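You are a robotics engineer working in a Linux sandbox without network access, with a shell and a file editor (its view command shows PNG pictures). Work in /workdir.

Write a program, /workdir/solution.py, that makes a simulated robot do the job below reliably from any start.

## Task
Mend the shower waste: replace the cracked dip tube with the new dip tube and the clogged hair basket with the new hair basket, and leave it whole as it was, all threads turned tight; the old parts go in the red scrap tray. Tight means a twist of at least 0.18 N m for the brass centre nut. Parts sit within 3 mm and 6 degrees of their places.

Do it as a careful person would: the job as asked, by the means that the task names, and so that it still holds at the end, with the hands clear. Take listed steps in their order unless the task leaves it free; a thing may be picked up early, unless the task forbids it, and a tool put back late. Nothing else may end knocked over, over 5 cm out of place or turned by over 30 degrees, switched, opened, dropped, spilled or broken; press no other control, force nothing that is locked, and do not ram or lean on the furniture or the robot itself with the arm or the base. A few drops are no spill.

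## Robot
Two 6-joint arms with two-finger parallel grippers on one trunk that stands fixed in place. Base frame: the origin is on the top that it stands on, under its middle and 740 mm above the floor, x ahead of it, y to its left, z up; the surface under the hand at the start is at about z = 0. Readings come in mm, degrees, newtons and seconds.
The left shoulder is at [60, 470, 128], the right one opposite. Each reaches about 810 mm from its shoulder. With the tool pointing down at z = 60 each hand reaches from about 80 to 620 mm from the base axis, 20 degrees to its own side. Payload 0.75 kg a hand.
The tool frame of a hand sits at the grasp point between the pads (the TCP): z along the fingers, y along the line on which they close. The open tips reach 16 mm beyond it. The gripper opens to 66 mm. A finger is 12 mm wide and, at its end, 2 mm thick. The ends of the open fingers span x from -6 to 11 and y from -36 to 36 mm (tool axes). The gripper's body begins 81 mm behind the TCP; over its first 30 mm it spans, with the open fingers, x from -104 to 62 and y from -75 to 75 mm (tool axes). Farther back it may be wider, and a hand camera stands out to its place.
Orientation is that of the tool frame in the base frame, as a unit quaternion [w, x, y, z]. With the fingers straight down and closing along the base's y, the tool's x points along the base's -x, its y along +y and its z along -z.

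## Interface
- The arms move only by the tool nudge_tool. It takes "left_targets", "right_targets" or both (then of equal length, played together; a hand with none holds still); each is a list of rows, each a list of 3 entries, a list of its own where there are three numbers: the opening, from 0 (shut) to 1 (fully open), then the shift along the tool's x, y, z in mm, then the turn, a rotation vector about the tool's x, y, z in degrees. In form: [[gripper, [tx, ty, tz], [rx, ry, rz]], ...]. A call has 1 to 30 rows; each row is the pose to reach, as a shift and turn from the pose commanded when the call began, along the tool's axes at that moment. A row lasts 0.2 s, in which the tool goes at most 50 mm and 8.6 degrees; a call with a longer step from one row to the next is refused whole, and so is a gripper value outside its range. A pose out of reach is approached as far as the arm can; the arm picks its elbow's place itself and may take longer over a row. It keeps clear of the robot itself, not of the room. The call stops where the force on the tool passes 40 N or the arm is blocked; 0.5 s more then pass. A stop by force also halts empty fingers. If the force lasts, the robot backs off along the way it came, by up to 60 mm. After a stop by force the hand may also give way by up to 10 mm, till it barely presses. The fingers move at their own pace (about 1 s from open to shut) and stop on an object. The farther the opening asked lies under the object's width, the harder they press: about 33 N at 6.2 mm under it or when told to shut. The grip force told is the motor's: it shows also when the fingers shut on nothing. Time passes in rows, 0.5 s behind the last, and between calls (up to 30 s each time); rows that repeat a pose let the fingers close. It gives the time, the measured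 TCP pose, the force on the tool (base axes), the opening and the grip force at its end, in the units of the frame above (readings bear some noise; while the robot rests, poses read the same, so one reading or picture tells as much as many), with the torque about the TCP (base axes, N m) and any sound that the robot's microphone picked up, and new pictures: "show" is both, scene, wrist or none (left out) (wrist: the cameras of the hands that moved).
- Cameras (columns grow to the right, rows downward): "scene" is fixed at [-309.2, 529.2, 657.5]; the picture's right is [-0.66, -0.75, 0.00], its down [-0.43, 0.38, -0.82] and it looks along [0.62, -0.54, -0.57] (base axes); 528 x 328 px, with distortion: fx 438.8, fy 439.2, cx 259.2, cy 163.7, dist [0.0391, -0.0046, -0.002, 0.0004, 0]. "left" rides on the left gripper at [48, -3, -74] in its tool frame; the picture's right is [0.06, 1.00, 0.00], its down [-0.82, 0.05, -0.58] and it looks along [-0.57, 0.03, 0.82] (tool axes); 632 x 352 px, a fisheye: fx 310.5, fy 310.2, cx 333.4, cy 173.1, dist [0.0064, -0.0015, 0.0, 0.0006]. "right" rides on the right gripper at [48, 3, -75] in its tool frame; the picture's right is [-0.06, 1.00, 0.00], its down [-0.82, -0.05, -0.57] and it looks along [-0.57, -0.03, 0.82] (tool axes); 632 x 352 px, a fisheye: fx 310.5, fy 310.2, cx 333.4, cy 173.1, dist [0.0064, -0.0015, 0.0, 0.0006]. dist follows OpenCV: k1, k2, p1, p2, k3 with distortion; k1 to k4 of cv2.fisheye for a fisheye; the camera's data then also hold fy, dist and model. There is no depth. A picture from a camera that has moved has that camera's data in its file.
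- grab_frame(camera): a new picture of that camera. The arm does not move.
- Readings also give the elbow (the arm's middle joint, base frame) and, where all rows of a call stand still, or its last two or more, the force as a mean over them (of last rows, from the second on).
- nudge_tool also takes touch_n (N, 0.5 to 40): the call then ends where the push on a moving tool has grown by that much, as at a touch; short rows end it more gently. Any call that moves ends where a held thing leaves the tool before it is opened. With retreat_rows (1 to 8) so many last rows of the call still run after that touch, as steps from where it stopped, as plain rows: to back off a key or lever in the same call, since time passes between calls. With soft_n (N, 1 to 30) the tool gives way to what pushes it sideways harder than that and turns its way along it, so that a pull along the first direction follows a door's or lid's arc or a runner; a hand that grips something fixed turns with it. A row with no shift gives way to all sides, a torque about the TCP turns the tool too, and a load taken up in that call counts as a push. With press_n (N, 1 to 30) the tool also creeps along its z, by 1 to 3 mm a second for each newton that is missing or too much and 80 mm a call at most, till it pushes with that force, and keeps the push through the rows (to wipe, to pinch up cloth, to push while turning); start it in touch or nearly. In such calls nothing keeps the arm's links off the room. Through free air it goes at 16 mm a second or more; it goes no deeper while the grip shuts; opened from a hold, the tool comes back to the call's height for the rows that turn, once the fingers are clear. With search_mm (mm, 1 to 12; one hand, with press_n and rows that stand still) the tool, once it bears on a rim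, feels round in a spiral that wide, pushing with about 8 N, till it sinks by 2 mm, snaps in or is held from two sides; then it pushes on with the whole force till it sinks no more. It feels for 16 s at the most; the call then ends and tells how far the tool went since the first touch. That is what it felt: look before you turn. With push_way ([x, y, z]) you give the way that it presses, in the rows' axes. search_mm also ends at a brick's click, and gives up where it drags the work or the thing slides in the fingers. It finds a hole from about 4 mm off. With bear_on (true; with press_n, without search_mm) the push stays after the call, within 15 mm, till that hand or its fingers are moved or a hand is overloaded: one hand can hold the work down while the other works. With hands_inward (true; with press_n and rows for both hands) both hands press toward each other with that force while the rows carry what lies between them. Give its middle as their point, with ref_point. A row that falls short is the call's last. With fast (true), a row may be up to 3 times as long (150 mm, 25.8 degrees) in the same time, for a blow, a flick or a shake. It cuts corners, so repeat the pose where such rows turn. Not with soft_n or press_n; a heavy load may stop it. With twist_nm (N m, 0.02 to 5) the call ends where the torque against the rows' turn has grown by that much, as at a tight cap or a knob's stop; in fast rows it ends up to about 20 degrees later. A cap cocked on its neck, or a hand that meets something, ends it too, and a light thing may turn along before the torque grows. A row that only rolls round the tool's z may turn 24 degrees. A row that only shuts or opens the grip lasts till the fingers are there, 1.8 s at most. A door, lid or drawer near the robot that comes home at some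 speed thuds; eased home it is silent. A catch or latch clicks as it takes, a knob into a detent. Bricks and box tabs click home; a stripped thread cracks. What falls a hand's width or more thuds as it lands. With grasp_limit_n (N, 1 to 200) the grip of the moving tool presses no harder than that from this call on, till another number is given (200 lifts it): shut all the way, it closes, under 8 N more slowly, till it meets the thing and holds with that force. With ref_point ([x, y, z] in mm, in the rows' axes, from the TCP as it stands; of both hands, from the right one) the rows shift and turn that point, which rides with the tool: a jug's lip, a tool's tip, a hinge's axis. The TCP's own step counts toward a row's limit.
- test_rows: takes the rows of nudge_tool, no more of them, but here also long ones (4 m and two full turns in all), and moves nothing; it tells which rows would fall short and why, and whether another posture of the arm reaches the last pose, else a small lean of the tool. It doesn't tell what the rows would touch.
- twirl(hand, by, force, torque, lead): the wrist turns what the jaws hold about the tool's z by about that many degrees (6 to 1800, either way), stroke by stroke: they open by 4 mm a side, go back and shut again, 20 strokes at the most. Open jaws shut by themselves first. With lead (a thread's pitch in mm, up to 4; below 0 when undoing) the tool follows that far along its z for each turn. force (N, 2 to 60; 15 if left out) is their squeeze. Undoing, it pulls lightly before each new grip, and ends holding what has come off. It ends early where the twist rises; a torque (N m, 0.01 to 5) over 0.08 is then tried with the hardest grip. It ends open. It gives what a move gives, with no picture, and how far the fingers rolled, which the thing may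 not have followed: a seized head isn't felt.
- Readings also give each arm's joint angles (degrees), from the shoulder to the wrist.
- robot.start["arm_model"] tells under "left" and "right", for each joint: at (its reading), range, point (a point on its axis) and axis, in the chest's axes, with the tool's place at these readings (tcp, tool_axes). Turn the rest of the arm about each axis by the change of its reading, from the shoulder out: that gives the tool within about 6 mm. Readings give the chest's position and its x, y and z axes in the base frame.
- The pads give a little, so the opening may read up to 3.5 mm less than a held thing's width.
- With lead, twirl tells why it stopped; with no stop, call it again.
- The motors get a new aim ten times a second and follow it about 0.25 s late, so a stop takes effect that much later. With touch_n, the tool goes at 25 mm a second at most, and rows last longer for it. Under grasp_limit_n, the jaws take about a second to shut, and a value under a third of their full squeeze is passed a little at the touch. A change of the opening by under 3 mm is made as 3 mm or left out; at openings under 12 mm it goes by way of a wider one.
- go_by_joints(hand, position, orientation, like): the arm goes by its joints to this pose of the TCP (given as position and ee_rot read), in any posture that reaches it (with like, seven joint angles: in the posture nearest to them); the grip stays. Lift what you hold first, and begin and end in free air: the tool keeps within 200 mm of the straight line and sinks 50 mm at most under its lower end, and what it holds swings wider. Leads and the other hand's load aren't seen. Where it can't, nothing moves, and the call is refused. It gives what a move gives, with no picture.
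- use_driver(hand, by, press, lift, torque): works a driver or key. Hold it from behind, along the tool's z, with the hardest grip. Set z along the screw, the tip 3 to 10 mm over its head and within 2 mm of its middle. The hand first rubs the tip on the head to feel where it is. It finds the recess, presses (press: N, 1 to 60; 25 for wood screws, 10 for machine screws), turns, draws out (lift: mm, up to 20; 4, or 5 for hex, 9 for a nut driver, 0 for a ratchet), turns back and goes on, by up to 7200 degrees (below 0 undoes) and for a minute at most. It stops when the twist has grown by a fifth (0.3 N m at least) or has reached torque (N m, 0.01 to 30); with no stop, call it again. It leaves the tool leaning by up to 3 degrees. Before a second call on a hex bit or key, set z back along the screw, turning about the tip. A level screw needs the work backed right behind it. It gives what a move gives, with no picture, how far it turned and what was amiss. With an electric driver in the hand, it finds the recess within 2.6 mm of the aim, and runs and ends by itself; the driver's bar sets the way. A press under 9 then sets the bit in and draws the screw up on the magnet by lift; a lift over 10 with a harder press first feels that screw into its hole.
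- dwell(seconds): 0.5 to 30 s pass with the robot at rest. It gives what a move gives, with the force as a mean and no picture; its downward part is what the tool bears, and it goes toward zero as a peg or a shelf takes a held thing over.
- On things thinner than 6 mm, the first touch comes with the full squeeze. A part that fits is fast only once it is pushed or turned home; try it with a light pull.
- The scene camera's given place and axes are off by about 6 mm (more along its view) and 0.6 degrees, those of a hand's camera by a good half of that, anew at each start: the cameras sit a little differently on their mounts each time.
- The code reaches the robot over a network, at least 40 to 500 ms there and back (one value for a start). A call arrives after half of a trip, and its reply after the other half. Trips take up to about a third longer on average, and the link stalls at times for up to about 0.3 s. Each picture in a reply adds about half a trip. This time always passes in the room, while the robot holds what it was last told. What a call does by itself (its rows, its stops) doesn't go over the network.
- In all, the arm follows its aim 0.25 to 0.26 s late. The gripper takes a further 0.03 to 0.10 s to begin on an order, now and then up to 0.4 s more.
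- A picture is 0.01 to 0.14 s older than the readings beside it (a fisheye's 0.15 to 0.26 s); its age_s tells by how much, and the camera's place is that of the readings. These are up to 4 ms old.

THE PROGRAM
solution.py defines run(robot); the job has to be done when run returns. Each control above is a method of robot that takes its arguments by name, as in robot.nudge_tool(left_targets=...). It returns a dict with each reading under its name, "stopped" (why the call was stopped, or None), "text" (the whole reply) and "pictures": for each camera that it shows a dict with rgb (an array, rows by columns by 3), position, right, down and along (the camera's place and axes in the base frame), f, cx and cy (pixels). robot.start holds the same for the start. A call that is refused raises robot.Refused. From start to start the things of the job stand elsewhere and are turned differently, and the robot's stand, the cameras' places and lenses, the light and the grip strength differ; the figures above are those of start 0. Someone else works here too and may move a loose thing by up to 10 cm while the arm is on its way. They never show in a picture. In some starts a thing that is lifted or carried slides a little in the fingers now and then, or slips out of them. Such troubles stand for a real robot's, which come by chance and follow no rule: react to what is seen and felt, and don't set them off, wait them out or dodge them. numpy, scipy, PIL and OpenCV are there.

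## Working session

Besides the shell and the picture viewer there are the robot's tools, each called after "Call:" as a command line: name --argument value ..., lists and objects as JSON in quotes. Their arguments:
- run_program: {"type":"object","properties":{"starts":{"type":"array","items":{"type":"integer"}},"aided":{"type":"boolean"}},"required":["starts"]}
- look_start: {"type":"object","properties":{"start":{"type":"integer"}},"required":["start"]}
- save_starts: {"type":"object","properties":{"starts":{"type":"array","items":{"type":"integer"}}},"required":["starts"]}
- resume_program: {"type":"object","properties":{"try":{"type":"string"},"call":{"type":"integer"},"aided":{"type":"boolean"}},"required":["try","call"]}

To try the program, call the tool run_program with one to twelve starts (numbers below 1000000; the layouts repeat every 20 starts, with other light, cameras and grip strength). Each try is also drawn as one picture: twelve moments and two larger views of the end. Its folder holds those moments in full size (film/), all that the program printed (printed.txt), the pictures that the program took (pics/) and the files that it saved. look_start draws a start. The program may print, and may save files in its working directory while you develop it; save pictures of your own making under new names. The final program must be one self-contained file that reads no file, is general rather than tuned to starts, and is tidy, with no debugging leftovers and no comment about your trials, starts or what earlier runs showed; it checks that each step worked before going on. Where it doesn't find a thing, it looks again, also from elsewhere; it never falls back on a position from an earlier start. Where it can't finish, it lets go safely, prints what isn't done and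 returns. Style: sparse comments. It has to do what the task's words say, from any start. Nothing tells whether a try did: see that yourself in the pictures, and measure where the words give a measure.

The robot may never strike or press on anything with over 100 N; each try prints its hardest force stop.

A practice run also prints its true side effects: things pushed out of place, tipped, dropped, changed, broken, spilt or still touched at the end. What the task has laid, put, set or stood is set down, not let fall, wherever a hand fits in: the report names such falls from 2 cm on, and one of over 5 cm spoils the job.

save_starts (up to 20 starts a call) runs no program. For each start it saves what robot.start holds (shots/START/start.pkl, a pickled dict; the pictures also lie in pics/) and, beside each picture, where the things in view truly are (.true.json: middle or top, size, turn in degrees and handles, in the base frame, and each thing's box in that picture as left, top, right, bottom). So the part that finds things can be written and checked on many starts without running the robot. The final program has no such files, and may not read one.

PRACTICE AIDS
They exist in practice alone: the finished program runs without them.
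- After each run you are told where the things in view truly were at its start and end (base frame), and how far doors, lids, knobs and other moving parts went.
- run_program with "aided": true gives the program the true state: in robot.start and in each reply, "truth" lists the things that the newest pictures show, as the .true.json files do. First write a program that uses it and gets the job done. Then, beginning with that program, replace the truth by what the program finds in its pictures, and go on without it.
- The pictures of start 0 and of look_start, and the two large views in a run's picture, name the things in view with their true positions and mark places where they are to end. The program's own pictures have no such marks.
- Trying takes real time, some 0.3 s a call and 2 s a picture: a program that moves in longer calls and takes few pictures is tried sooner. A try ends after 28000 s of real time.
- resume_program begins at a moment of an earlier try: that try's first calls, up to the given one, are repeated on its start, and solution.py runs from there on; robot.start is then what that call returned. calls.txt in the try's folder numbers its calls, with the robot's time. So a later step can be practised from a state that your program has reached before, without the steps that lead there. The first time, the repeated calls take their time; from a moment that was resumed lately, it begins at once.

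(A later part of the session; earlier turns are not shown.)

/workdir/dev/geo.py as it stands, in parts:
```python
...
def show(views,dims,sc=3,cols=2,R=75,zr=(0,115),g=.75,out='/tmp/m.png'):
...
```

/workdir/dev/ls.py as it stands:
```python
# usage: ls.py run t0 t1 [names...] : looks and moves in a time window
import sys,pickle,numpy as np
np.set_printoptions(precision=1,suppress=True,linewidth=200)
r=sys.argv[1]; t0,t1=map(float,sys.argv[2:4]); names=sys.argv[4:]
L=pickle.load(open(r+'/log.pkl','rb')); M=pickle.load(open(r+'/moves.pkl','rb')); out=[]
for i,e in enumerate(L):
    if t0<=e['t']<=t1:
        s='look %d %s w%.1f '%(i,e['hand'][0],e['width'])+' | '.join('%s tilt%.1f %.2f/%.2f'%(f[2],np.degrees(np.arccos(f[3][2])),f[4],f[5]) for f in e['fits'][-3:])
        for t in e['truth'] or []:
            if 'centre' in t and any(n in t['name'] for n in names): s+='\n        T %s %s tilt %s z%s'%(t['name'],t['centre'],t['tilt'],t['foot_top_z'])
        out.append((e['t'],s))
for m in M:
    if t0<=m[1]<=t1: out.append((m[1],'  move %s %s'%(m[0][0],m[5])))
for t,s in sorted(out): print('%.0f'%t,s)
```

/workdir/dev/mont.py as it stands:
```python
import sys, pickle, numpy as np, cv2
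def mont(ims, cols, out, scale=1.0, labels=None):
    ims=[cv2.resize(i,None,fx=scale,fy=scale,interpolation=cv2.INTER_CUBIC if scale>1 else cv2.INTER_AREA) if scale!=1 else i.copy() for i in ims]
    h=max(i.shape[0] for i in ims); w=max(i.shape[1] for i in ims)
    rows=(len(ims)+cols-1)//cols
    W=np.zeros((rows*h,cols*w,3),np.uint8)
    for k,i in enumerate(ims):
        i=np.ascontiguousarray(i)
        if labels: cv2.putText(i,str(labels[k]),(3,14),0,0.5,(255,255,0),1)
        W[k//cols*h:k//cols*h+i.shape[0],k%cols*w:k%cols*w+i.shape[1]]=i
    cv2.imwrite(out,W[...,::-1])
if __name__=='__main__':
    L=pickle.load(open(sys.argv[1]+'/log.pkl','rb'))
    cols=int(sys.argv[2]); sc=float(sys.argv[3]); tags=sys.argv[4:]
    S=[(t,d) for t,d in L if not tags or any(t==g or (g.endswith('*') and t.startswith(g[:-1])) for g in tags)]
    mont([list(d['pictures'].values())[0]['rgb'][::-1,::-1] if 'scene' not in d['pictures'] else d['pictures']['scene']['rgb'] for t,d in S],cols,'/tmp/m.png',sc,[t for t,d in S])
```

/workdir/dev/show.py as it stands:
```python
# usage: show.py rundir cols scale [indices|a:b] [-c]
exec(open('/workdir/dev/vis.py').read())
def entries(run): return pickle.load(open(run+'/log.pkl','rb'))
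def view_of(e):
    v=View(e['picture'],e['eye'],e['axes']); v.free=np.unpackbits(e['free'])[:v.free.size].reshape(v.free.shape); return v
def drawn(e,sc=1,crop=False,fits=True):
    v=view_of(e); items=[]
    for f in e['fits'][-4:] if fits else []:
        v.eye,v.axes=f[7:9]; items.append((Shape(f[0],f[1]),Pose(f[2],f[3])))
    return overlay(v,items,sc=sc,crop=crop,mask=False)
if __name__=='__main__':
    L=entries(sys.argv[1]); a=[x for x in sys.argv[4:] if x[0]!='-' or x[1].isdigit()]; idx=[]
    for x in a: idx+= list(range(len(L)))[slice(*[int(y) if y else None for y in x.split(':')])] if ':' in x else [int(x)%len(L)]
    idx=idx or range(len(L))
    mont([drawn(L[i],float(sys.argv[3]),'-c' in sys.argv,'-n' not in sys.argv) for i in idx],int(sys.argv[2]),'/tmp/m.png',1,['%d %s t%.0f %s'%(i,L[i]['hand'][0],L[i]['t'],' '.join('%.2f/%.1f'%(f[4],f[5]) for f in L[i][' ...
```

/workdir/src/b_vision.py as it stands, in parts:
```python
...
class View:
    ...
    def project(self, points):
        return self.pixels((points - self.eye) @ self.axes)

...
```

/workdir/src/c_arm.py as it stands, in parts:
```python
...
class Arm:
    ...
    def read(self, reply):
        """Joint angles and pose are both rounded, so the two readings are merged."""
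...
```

```bash
cd /workdir; for s in 3 7 9; do echo == $s; grep -n "" runs/041_start$s/dev.txt | sed -n '12,110p' | cut -d: -f2- | cut -c1-190; done
```

```text
== 3
75 t166 undo_nut 
77.5 79.5 81.7 83.8 lift [-0.2  0.4 12.4] [-1.1  2.7 -0.1]
130 t291 park left
spot [132. 120.   0.] 45.11524149287307 [  0.  40. -40.  80. -80.]
[s3.pkl call 138]
138 t308 scrap clogged basket
143 t321 take right clogged basket
lift [ 0.4  0.4 12. ] [-0.   0.3 -0.5]
  SLIP clogged basket [325.8  59.4 109.7]
157 t341 locate right clogged basket
160 t345 search right clogged basket
162 t348 examine right clogged basket
examined 0.74 (array([336.1,  63.1,  43.5]), 178)
     T clogged hair basket [326.0, 59.0, 60.0] yaw -130.0 tilt 0 [45.0, 75.0]
Again: the clogged basket got away.
[s3.pkl call 171]
171 t382 scrap clogged basket
171 t382 pick_up right clogged basket
grip cost 56.0 way -86 slope -160 lean 130 tool 20
173 t391 take right clogged basket
  ! 176 397.4 right stopped in row 7 (right hand): the force on the tool changed by as much as was asked; the commanded pose now lies on the row's line, as far along as the tool got
  ! 177 399.4 right stopped in row 4 (right hand): the force on the tool changed by as much as was asked; the commanded pose now lies on the row's line, as far along as the tool got
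  ! 178 401.2 right stopped in row 3 (right hand): the force on the tool changed by as much as was asked; the commanded pose now lies on the row's line, as far along as the tool got
Again: the clogged basket could not be gripped.
[s3.pkl call 181]
181 t405 scrap clogged basket
181 t405 pick_up right clogged basket
grip cost 57.6 way -55 slope -155 lean 125 tool 25
183 t407 take right clogged basket
  ! 188 418.4 right stopped in row 5 (right hand): the force on the tool changed by as much as was asked; the commanded pose now lies on the row's line, as far along as the tool got
  ! 189 420.2 right stopped in row 3 (right hand): the force on the tool changed by as much as was asked; the commanded pose now lies on the row's line, as far along as the tool got
  ! 190 421.9 right stopped in row 3 (right hand): the force on the tool changed by as much as was asked; the commanded pose now lies on the row's line, as far along as the tool got
Again: the clogged basket could not be gripped.
[s3.pkl call 193]
193 t426 scrap clogged basket
193 t426 pick_up right clogged basket
grip cost 57.7 way -93 slope -150 lean 120 tool 30
197 t433 take right clogged basket
  ! 202 445.3 right stopped in row 6 (right hand): the force on the tool changed by as much as was asked; the commanded pose now lies on the row's line, as far along as the tool got
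  ! 203 447.2 right stopped in row 3 (right hand): the force on the tool changed by as much as was asked; the commanded pose now lies on the row's line, as far along as the tool got
  ! 204 448.9 right stopped in row 2 (right hand): the force on the tool changed by as much as was asked; the commanded pose now lies on the row's line, as far along as the tool got
Again: the clogged basket could not be gripped.
[s3.pkl call 207]
207 t452 scrap clogged basket
207 t452 pick_up right clogged basket
grip cost 60.3 way 176 slope -148 lean 120 tool 32
211 t460 take right clogged basket
  ! 216 471.2 right stopped in row 7 (right hand): the force on the tool changed by as much as was asked; the commanded pose now lies on the row's line, as far along as the tool got
  ! 217 473.0 right stopped in row 3 (right hand): the force on the tool changed by as much as was asked; the commanded pose now lies on the row's line, as far along as the tool got
  ! 218 474.8 right stopped in row 3 (right hand): the force on the tool changed by as much as was asked; the commanded pose now lies on the row's line, as far along as the tool got
Again: the clogged basket could not be gripped.
[s3.pkl call 221]
221 t478 scrap clogged basket
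221 t478 pick_up right clogged basket
grip cost 60.6 way 177 slope -148 lean 120 tool 32
225 t485 take right clogged basket
  ! 230 496.0 right stopped in row 7 (right hand): the force on the tool changed by as much as was asked; the commanded pose now lies on the row's line, as far along as the tool got
  ! 231 498.0 right stopped in row 4 (right hand): the force on the tool changed by as much as was asked; the commanded pose now lies on the row's line, as far along as the tool got
  ! 232 499.9 right stopped in row 4 (right hand): the force on the tool changed by as much as was asked; the commanded pose now lies on the row's line, as far along as the tool got
Again: the clogged basket could not be gripped.
Stopped, as the clogged basket could not be gripped. Not done: scrap the clogged basket, scrap the cracked tube, fit the new tube, fit the new basket, tighten the nut, put on the cover.
235 t504 leave 
== 7
73 t156 undo_nut 
77.3 79.4 81.6 83.7 lift [-0.3 -0.6 10.4] [ 0.1 -1.5  0. ]
129 t277 park right
spot [ 116. -112.    0.] 45.48720756290453 [  0.  40. -40.  80. -80.]
  SLIP nut [ 115.5 -111.7   40.6]
134 t288 locate right nut
137 t291 search right nut
140 t298 examine right nut
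examined 0.52 (array([ 115.1, -112.7,    5.2]), 0)
     T brass centre nut [110.0, -117.0, 7.0] yaw -95.0 tilt 0 [0.0, 14.0]
Again: the nut got away.
[s2.pkl call 151]
151 t323 undo_nut 
151 t323 pick_up right nut
grip cost -10.0 way 0 slope 0 lean 0 tool 0
155 t341 take right nut
163 t353 park right
spot [ 116. -112.    0.] 45.48720756290453 [  0.  40. -40.  80. -80.]
  SLIP nut [ 114.7 -111.5   60.7]
165 t355 locate right nut
168 t359 search right nut
171 t364 examine right nut
examined 0.61 (array([ 112.8, -112.2,    5.5]), 0)
     T brass centre nut [108.0, -117.0, 7.0] yaw -94.0 tilt 0 [0.0, 14.0]
Again: the nut got away.
[s2.pkl call 182]
182 t390 undo_nut 
182 t390 pick_up right nut
grip cost -10.0 way 0 slope 0 lean 0 tool 0
186 t408 take right nut
195 t421 park right
spot [ 116. -112.    0.] 45.48720756290453 [  0.  40. -40.  80. -80.]
  ! 196 422.2 right stopped in row 1 (right hand): the held thing left the tool; the commanded pose is now the measured one
197 t423 locate right nut
200 t427 search right nut
203 t432 examine right nut
examined 0.58 (array([ 94.2, -73.9,   1.8]), 1)
Again: the nut got away.
[s2.pkl call 214]
214 t458 undo_nut 
214 t458 pick_up right nut
grip cost -2.3 way 45 slope -25 lean 0 tool 25
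218 t475 take right nut
228 t493 park right
spot [ 116. -112.    0.] 45.48720756290453 [ 80. -80.]
237 t508 examine right nut
examined 0.6 (array([ 115.7, -111.4,    2.3]), 2)
249 t536 pick_up right nut
grip cost -2.3 way 315 slope -25 lean 0 tool 25
253 t554 take right nut
265 t574 park right
spot [ 116. -112.    0.] 45.48720756290453 [ 80. -80.]
274 t593 examine right nut
examined 0.6 (array([ 113.7, -111.6,    2.2]), 1)
     T brass centre nut [109.0, -116.0, 7.0] yaw -61.0 tilt 180 [0.0, 14.0]
286 t621 pick_up right nut
grip cost -2.3 way 315 slope -25 lean 0 tool 25
290 t638 take right nut
300 t656 park right
spot [ 116. -112.    0.] 45.48720756290453 [ 80. -80.]
309 t675 examine right nut
examined 0.61 (array([ 115.6, -109.1,    2.6]), 2)
     T brass centre nut [110.0, -114.0, 7.0] yaw 62.0 tilt 180 [0.0, 14.0]
321 t703 pick_up right nut
grip cost -2.3 way 315 slope -25 lean 0 tool 25
325 t721 take right nut
335 t738 park right
spot [ 116. -112.    0.] 45.48720756290453 [ 80. -80.]
344 t758 examine right nut
examined 0.59 (array([ 113.8, -111. ,    2.3]), 1)
Stopped, as the nut could not be stood up. Not done: undo the nut, scrap the clogged basket, scrap the cracked tube, fit the new tube, fit the new basket, tighten the nut, put on the cover.
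356 t786 leave 
== 9
spot [  68. -200.    0.] 100.78759765625 [  0.  40. -40.  80. -80.]
[s2.pkl call 88]
88 t166 undo_nut 
77.3 79.4 81.6 83.7 lift [-0.2 -1.  11. ] [ 0.  -0.6  0.5]
147 t287 park right
spot [ 144. -132.    0.] 45.032419203199055 [  0.  40. -40.  80. -80.]
  SLIP nut [238.5 -58.6 110.3]
149 t290 locate right nut
152 t293 search right nut
154 t296 examine right nut
examined 0 None
     T brass centre nut [266.0, -37.0, 68.0] yaw -45.0 tilt 90 [53.0, 82.0]
162 t321 examine right nut
examined 0.48 (array([291. , -19.7,  76.9]), 166)
     T brass centre nut [266.0, -37.0, 68.0] yaw -45.0 tilt 90 [53.0, 82.0]
Again: the nut got away.
[s2.pkl call 168]
168 t342 undo_nut 
168 t342 pick_up right nut
171 t353 search right nut
174 t358 examine right nut
examined 0 None
     T brass centre nut [266.0, -37.0, 68.0] yaw -45.0 tilt 90 [53.0, 82.0]
182 t383 examine right nut
examined 0.39 (array([300.8, -37.3,  99.1]), 0)
     T brass centre nut [266.0, -37.0, 68.0] yaw -45.0 tilt 90 [53.0, 82.0]
190 t417 examine right nut
examined 0 None
     T brass centre nut [266.0, -37.0, 68.0] yaw -45.0 tilt 90 [53.0, 82.0]
198 t441 examine right nut
examined 0.68 (array([266.2, -39.2,  67.1]), 91)
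     T brass centre nut [266.0, -37.0, 68.0] yaw -45.0 tilt 90 [53.0, 82.0]
grip cost 17.8 way 23 slope -35 lean 5 tool 56
207 t476 take right nut
  ! 212 486.7 right stopped in row 8 (right hand): the force on the tool changed by as much as was asked; the commanded pose now lies on the row's line, as far along as the tool got
  ! 213 488.3 right stopped in row 4 (right hand): the force on the tool changed by as much as was asked; the commanded pose now lies on the row's line, as far along as the tool got
  ! 214 489.9 right stopped in row 4 (right hand): the force on the tool changed by as much as was asked; the commanded pose now lies on the row's line, as far along as the tool got
Again: the nut could not be gripped.
[s2.pkl call 217]
217 t493 undo_nut 
217 t493 pick_up right nut
grip cost 21.5 way 23 slope -35 lean 5 tool 56
221 t500 take right nut
  ! 226 510.5 right stopped in row 7 (right hand): the force on the tool changed by as much as was asked; the commanded pose now lies on the row's line, as far along as the tool got
  ! 227 512.0 right stopped in row 3 (right hand): the force on the tool changed by as much as was asked; the commanded pose now lies on the row's line, as far along as the tool got
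  ! 228 513.7 right stopped in row 4 (right hand): the force on the tool changed by as much as was asked; the commanded pose now lies on the row's line, as far along as the tool got
Again: the nut could not be gripped.
[s2.pkl call 231]
231 t517 undo_nut 
231 t517 pick_up right nut
grip cost 21.9 way 23 slope -35 lean 5 tool 56
235 t524 take right nut
  ! 240 534.5 right stopped in row 8 (right hand): the force on the tool changed by as much as was asked; the commanded pose now lies on the row's line, as far along as the tool got
  ! 241 536.0 right stopped in row 3 (right hand): the force on the tool changed by as much as was asked; the commanded pose now lies on the row's line, as far along as the tool got
  ! 242 537.6 right stopped in row 3 (right hand): the force on the tool changed by as much as was asked; the commanded pose now lies on the row's line, as far along as the tool got
Again: the nut could not be gripped.
[s2.pkl call 245]
245 t541 undo_nut 
245 t541 pick_up right nut
grip cost 21.8 way 23 slope -35 lean 5 tool 56
249 t548 take right nut
  ! 254 558.5 right stopped in row 7 (right hand): the force on the tool changed by as much as was asked; the commanded pose now lies on the row's line, as far along as the tool got
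  ! 255 560.1 right stopped in row 4 (right hand): the force on the tool changed by as much as was asked; the commanded pose now lies on the row's line, as far along as the tool got
  ! 256 561.8 right stopped in row 4 (right hand): the force on the tool changed by as much as was asked; the commanded pose now lies on the row's line, as far along as the tool got
Again: the nut could not be gripped.
[s2.pkl call 259]
259 t565 undo_nut 
259 t565 pick_up right nut
grip cost 21.8 way 23 slope -35 lean 5 tool 56
263 t572 take right nut
  ! 268 582.2 right stopped in row 7 (right hand): the force on the tool changed by as much as was asked; the commanded pose now lies on the row's line, as far along as the tool got
  ! 269 583.8 right stopped in row 4 (right hand): the force on the tool changed by as much as was asked; the commanded pose now lies on the row's line, as far along as the tool got
  ! 270 585.4 right stopped in row 4 (right hand): the force on the tool changed by as much as was asked; the commanded pose now lies on the row's line, as far along as the tool got
Again: the nut could not be gripped.
Stopped, as the nut could not be gripped. Not done: undo the nut, scrap the clogged basket, scrap the cracked tube, fit the new tube, fit the new basket, tighten the nut, put on the cover.
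273 t588 leave 
```

```bash
cd /workdir; sed -n '12,135p' runs/041_start1/dev.txt | cut -c1-190
```

```text
[s2.pkl call 76]
76 t164 undo_nut 
77.2 79.4 81.4 83.6 lift [ 0.7 -1.1 12.1] [ 1.  -2.2  0. ]
135 t295 park right
spot [ 132. -120.    0.] 45.116952825321306 [ 0. 40.]
  SLIP nut [ 129.2 -112.7   22.7]
140 t307 locate right nut
143 t311 search right nut
146 t318 examine right nut
examined 0 None
     T brass centre nut [134.0, -143.0, 13.0] yaw -150.0 tilt 90 [-3.0, 30.0]
155 t346 examine right nut
examined 0.61 (array([ 145. , -142. ,    9.8]), 89)
     T brass centre nut [134.0, -143.0, 13.0] yaw -150.0 tilt 90 [-3.0, 30.0]
Again: the nut got away.
[s2.pkl call 161]
161 t369 undo_nut 
161 t369 pick_up right nut
grip cost 12.0 way -68 slope 60 lean -20 tool 33
164 t378 take right nut
183 t412 park right
spot [ 132. -120.    0.] 45.116952825321306 []
spot [ 112. -104.    0.] 48.296575005732706 [-40.]
  ! 184 414.4 right heard: thud
  SLIP nut [ 134.6 -137.7  117.4]
185 t415 locate right nut
188 t419 search right nut
191 t428 examine right nut
examined 0.65 (array([ 160.1, -163.4,    3.8]), 2)
     T brass centre nut [149.0, -167.0, 7.0] yaw -142.0 tilt 180 [0.0, 14.0]
Again: the nut got away.
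[s2.pkl call 197]
197 t445 undo_nut 
197 t445 pick_up right nut
grip cost -6.8 way 330 slope -10 lean 0 tool 10
200 t458 take right nut
211 t478 park right
spot [ 132. -120.    0.] 45.116952825321306 []
spot [ 112. -104.    0.] 48.296575005732706 []
spot [ 144. -256.    0.] 36.0 [  0. -40.  80.]
[s3.pkl call 220]
220 t494 scrap clogged basket
223 t500 take right clogged basket
lift [ 0.4  0.5 12.4] [ 0.9  0.5 -0.5]
tray (array([ 304., -244.,    4.]), np.float64(0.0)) (array([ 300., -252.,    4.]), np.float64(3.0))
[s4.pkl call 247]
247 t539 scrap cracked tube
249 t544 take right cracked tube
lift [-0.1  0.7 10.9] [0.2 0.3 0.1]
tray (array([ 300., -248.,    4.]), np.float64(3.0)) (array([ 300., -252.,    4.]), np.float64(0.0))
[s5.pkl call 273]
273 t586 fit_spare new tube
274 t589 pick_up left new tube
grip cost -9.9 way 0 slope 0 lean 0 tool 1
277 t594 take left new tube
285 t608 insert left new tube
  ! 287 611.2 left heard: thud
  SLIP new tube [266.7 244.3 110.2]
288 t612 locate left new tube
291 t616 search left new tube
293 t619 examine left new tube
examined 0.69 (array([321.2, 306.4,  24.8]), 0)
Again: the new tube got away.
[s5.pkl call 304]
304 t643 fit_spare new tube
304 t643 pick_up left new tube
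grip cost -10.0 way 0 slope 0 lean 0 tool 0
306 t662 take left new tube
314 t675 insert left new tube
sight (array([-1. ,  1.1,  0.2]), 0.73, 0.67)
  SLIP new tube [203.3 -29.1  74.5]
320 t690 locate left new tube
323 t694 search left new tube
325 t697 examine left new tube
examined 0.71 (array([202.6, -27.4,  42.5]), 1)
Again: the new tube got away.
[s5.pkl call 331]
331 t714 fit_spare new tube
331 t714 pick_up left new tube
grip cost -9.9 way 0 slope 0 lean 0 tool 1
333 t727 take left new tube
341 t740 insert left new tube
sight (array([-0.6,  1.3,  0.3]), 0.73, 0.64)
  ! 346 755.4 left stopped in row 3 (left hand): the force on the tool changed by as much as was asked; the commanded pose now lies on the row's line, as far along as the tool got
peck [0. 0. 0.] 38.8 [0.1, -0.8, 1.5]
peck [0. 0. 0.] 37.7 [0.3, 0.2, 8.5]
peck [0. 0. 0.] 32.0 [1.2, -2.8, 1.4]
press 3 18.3
new tube seated 19.35264649659898
[s6.pkl call 371]
371 t788 fit_spare new basket
371 t788 pick_up left new basket
grip cost -9.9 way 0 slope 0 lean 0 tool 1
374 t795 take left new basket
384 t811 insert left new basket
peck [0. 0. 0.] 82.9 [1.8, -7.3, 1.5]
press 3 46.1
new basket seated 45.84090459391502
[s7.pkl call 402]
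402 t837 do_up_nut 
403 t842 pick_up right nut
grip cost -8.4 way 345 slope -5 lean 0 tool 5
406 t847 take right nut
415 t861 insert right nut
peck [0. 0. 0.] 81.9 [0.9, 1.7, 1.1]
press 3 81.0
72.5 72.4 72.4 72.5 72.4 72.5 72.5 72.4 72.5 72.5 72.5 72.6 72.5 72.5 72.5 72.4 72.5 72.5 72.5 72.6 Again: the nut did not run down.
[s7.pkl call 591]
591 t1299 do_up_nut 
591 t1299 undo_nut 
72.3 72.3 72.3 72.4 72.4 72.3 72.2 72.3 72.3 Again: the nut did not come off.
[s7.pkl call 679]
679 t1525 do_up_nut 
679 t1525 undo_nut 
72.4 72.2 72.4 72.3 72.4 72.3 72.3 72.3 72.3 Again: the nut did not come off.
[s7.pkl call 779]
779 t1766 do_up_nut 
779 t1766 undo_nut 
72.2 72.5 72.2 72.4 72.3 72.4 72.3 72.3 72.3 Again: the nut did not come off.
[s7.pkl call 873]
873 t1999 do_up_nut 
873 t1999 undo_nut 
72.4 72.4 72.3 72.4 72.3 72.4 72.3 72.3 72.3 Again: the nut did not come off.
[s7.pkl call 968]
```

```bash
cd /workdir; cat dev/vis.py; python3 dev/ls.py runs/041_start7 290 345 "nut" | grep -v move | cut -c1-200;  python3 dev/ls.py runs/041_start7 590 660 "nut" | grep -v move| cut -c1-200
```

```text
import sys,pickle,time,json,glob; sys.path.insert(0,'/workdir/dev')
exec(open('/workdir/src/a_head.py').read()+open('/workdir/src/b_vision.py').read()+open('/workdir/src/c_arm.py').read())
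from mont import mont
from cam import draw
np.set_printoptions(precision=2,suppress=True,linewidth=170)
def tool(d,h):
    q=d[h+'_ee_rot']; return np.array(d[h+'_position']),Rotation.from_quat([q[1],q[2],q[3],q[0]]).as_matrix()
def overlay(v,items,sc=2,g=.8,crop=True,mask=True,pad=15):
    im=(255*(v.rgb/255.)**g).astype(np.uint8)
    if mask: im[v.free==0]=im[v.free==0]*.7+np.array([0,0,60])
    im=cv2.resize(im,None,fx=sc,fy=sc,interpolation=cv2.INTER_CUBIC); U=[]
    for (sh,p),col in zip(items,[(255,0,255),(255,255,0),(0,255,255),(255,0,0)]):
        pts,_,_=v.outline(sh,p,pitch=6); uv=v.project(p.foot+pts@swing(UP,p.axis).T); draw(im,uv,col,sc,True); U.append(uv)
    if crop and U:
        U=np.vstack(U); lo=(np.clip(U.min(0)-pad,0,[600,320])*sc).astype(int); hi=(np.maximum(U.max(0)+pad,30)*sc).astype(int); im=im[lo[1]:hi[1],lo[0]:hi[0]]
    return im[::-1,::-1]
def start_truth(st):
    out={}
    for f in glob.glob(f'/workdir/shots/{st%20}/pics/*.true.json'):
        for t in json.load(open(f))['things']:
            if 'centre' in t: out[t['name']]=t
    return out
298 look 33 r w66.0 [ 115.8 -116.1    3.8] tilt0.5 0.58/1.00
        T brass centre nut [110.0, -117.0, 7.0] tilt 0 z[0.0, 14.0]
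304 look 34 r w66.0 [ 119.8 -112.     3.6] tilt150.4 0.45/1.00 | [ 115.4 -112.8   15.8] tilt177.5 0.59/1.00 | [ 115.7 -112.2   -1. ] tilt1.9 0.66/1.00
        T brass centre nut [110.0, -117.0, 7.0] tilt 0 z[0.0, 14.0]
315 look 35 r w66.0 [ 112.2 -109.4    4.9] tilt161.4 0.35/1.00 | [ 115.2 -112.9   15.2] tilt178.6 0.60/1.00 | [ 115.1 -112.6   -1.6] tilt0.7 0.69/1.00
        T brass centre nut [110.0, -117.0, 7.0] tilt 0 z[0.0, 14.0]
323 look 36 r w66.0 [ 116.3 -108.3    2.9] tilt148.9 0.52/1.00 | [ 115.1 -113.4   17.1] tilt176.9 0.59/1.00 | [ 115.3 -112.6    0.1] tilt2.3 0.74/1.00
        T brass centre nut [110.0, -117.0, 7.0] tilt 0 z[0.0, 14.0]
341 look 37 r w66.0 [ 115.6 -112.7   -1. ] tilt0.1 0.74/1.00 | [  79.2 -182.2    0. ] tilt0.0 0.15/0.57
        T brass centre nut [110.0, -117.0, 7.0] tilt 0 z[0.0, 14.0]
602 look 58 r w66.0 [ 111.9 -114.1   15.9] tilt163.2 0.38/1.00 | [ 119.4 -107.6   -3.3] tilt24.3 0.44/1.00 | [ 109.2 -114.7   17.6] tilt156.5 0.50/1.00
        T brass centre nut [109.0, -116.0, 7.0] tilt 180 z[0.0, 14.0]
613 look 59 r w66.0 [ 117.4 -116.5   16.3] tilt154.5 0.47/1.00 | [ 118.3 -111.5    1.8] tilt18.4 0.39/1.00 | [ 115.6 -115.3   16.7] tilt165.4 0.37/1.00
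        T brass centre nut [109.0, -116.0, 7.0] tilt 180 z[0.0, 14.0]
621 look 60 r w66.0 [ 114.2 -112.3   12. ] tilt154.9 0.51/1.00 | [ 116.1 -107.2    0.8] tilt23.9 0.61/1.00 | [ 113.1 -113.9   14. ] tilt152.8 0.44/1.00
        T brass centre nut [109.0, -116.0, 7.0] tilt 180 z[0.0, 14.0]
638 look 61 r w66.0 [ 114.  -111.6   -3.9] tilt0.0 0.74/1.00 | [ 163.  -182.5    0. ] tilt0.0 0.22/0.16
        T brass centre nut [109.0, -116.0, 7.0] tilt 180 z[0.0, 14.0]
652 look 62 r w44.9 [ 113.  -112.7   -3.9] tilt0.0 0.77/1.00
        T brass centre nut [109.0, -116.0, 7.0] tilt 180 z[0.0, 14.0]
```

```bash
cd /workdir; cat > /tmp/nutv.py <<'E'
exec(open('/workdir/dev/show.py').read().split("if __name__")[0])
L=entries('runs/041_start7'); ims=[]; labs=[]
for i,c in [(34,[115.3,-112.6,7]),(35,[115.3,-112.6,7]),(36,[115.3,-112.6,7]),(37,[115.3,-112.6,7]),(38,[115.3,-112.6,7]),(58,[114,-111.6,4]),(59,[114,-111.6,4]),(60,[114,-111.6,4]),(61,[114,-111.6,4]),(62,[114,-111.6,4])]:
    v=view_of(L[i]); u=v.project(np.array(c,float)).astype(int); r=55
    im=np.pad(v.rgb,((r,r),(r,r),(0,0)))[u[1]:u[1]+2*r,u[0]:u[0]+2*r][::-1,::-1]
    ims.append(cv2.resize(im,None,fx=3,fy=3,interpolation=cv2.INTER_CUBIC)); labs.append(str(i))
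mont(ims,5,'/tmp/m.png',1,labs)
E
python3 /tmp/nutv.py
```

```text
(no output)
```

View /tmp/m.png

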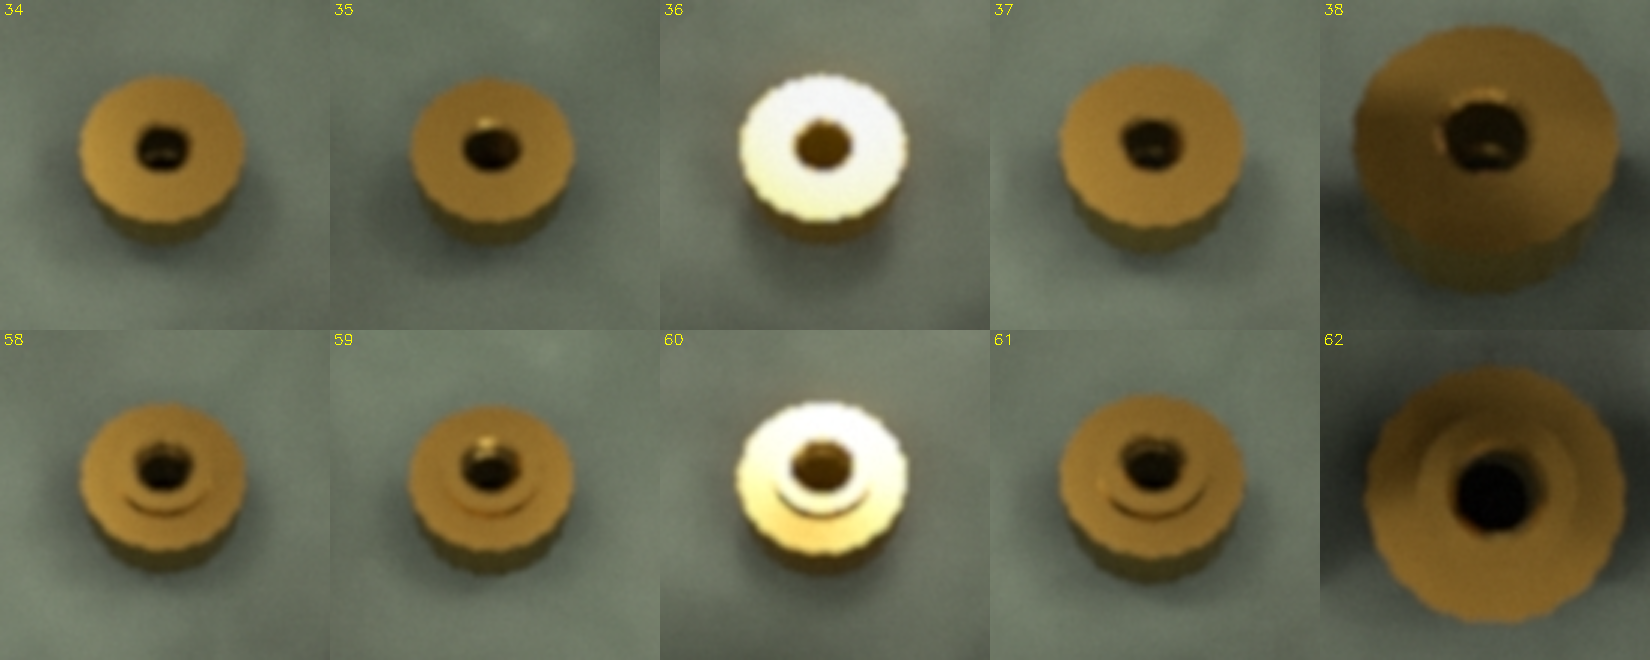

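```bash
cd /workdir; python3 dev/ls.py runs/041_start9 290 500 "xx" | grep -v move | cut -c1-200 | head -30; python3 dev/show.py runs/041_start9 3 1 -n 27 28 29 -4 -3 -2
```

```text
296 look 34 r w65.8 [314.3  26.2   3.1] tilt0.1 0.37/1.00
306 look 35 r w65.8 
312 look 36 r w65.8 
317 look 37 r w65.8 
321 look 38 r w65.8 [293.7   6.    4.7] tilt0.2 0.37/1.00
331 look 39 r w65.8 [284.5 -19.3  88. ] tilt162.8 0.37/1.00 | [287.8 -13.7  79.2] tilt35.2 0.38/1.00 | [282.8 -19.5  91.3] tilt146.6 0.36/1.00
338 look 40 r w65.8 [292.4 -22.3  86.1] tilt165.5 0.40/1.00 | [298.1 -20.3  80.6] tilt33.4 0.45/1.00 | [289.2 -26.   94.1] tilt142.5 0.37/1.00
342 look 41 r w65.8 [289.7 -24.3  87.5] tilt165.6 0.37/1.00 | [294.7 -19.3  75.9] tilt28.8 0.44/1.00 | [285.7 -23.2  90.6] tilt146.7 0.46/1.00
353 look 42 r w65.8 [292.8 -16.2  84.9] tilt165.6 0.32/1.00
358 look 43 r w65.8 [300.5  14.3   2.1] tilt0.1 0.43/1.00
368 look 44 r w65.8 
375 look 45 r w65.8 
379 look 46 r w65.8 
383 look 47 r w65.8 [311.6  33.5   3.9] tilt0.1 0.38/1.00
392 look 48 r w65.8 [287.3 -30.4 110.2] tilt176.7 0.30/0.98 | [282.4 -29.  105. ] tilt67.3 0.20/1.00 | [283.5 -43.4 111.3] tilt109.2 0.24/1.00
399 look 49 r w65.8 [293.4 -37.  108.6] tilt176.7 0.30/1.00 | [289.2 -34.  104.4] tilt66.6 0.34/1.00 | [287.1 -49.4 112.5] tilt115.9 0.29/1.00
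404 look 50 r w65.8 [288.  -35.3 109.5] tilt179.7 0.52/1.00 | [288.5 -32.9 104.6] tilt68.4 0.47/1.00 | [284.9 -48.1 110.6] tilt111.5 0.43/1.00
417 look 51 r w65.8 [261.8 161.4   4. ] tilt0.0 0.43/1.00
427 look 52 r w65.8 
434 look 53 r w65.8 
438 look 54 r w65.8 
441 look 55 r w65.8 [252.5 -18.3   2.4] tilt0.2 0.38/1.00
451 look 56 r w65.8 [259.5 -46.5  65.7] tilt88.8 0.55/1.00 | [259.6 -46.5  65.4] tilt88.8 0.55/1.00 | [271.9 -34.6  65.7] tilt91.5 0.62/1.00
458 look 57 r w65.8 [263.3 -49.6  65. ] tilt83.6 0.59/1.00 | [263.2 -49.4  64.4] tilt83.7 0.59/1.00 | [271.8 -34.3  67.5] tilt95.9 0.69/1.00
462 look 58 r w65.8 [258.9 -46.4  67. ] tilt89.4 0.63/1.00 | [258.9 -46.2  66.6] tilt89.5 0.63/1.00 | [271.2 -34.1  66.7] tilt91.2 0.71/1.00
476 look 59 r w65.8 [271.3 -34.6  66.9] tilt91.3 0.56/1.00 | [319.2  -3.4  -0.5] tilt0.1 0.36/1.00
```

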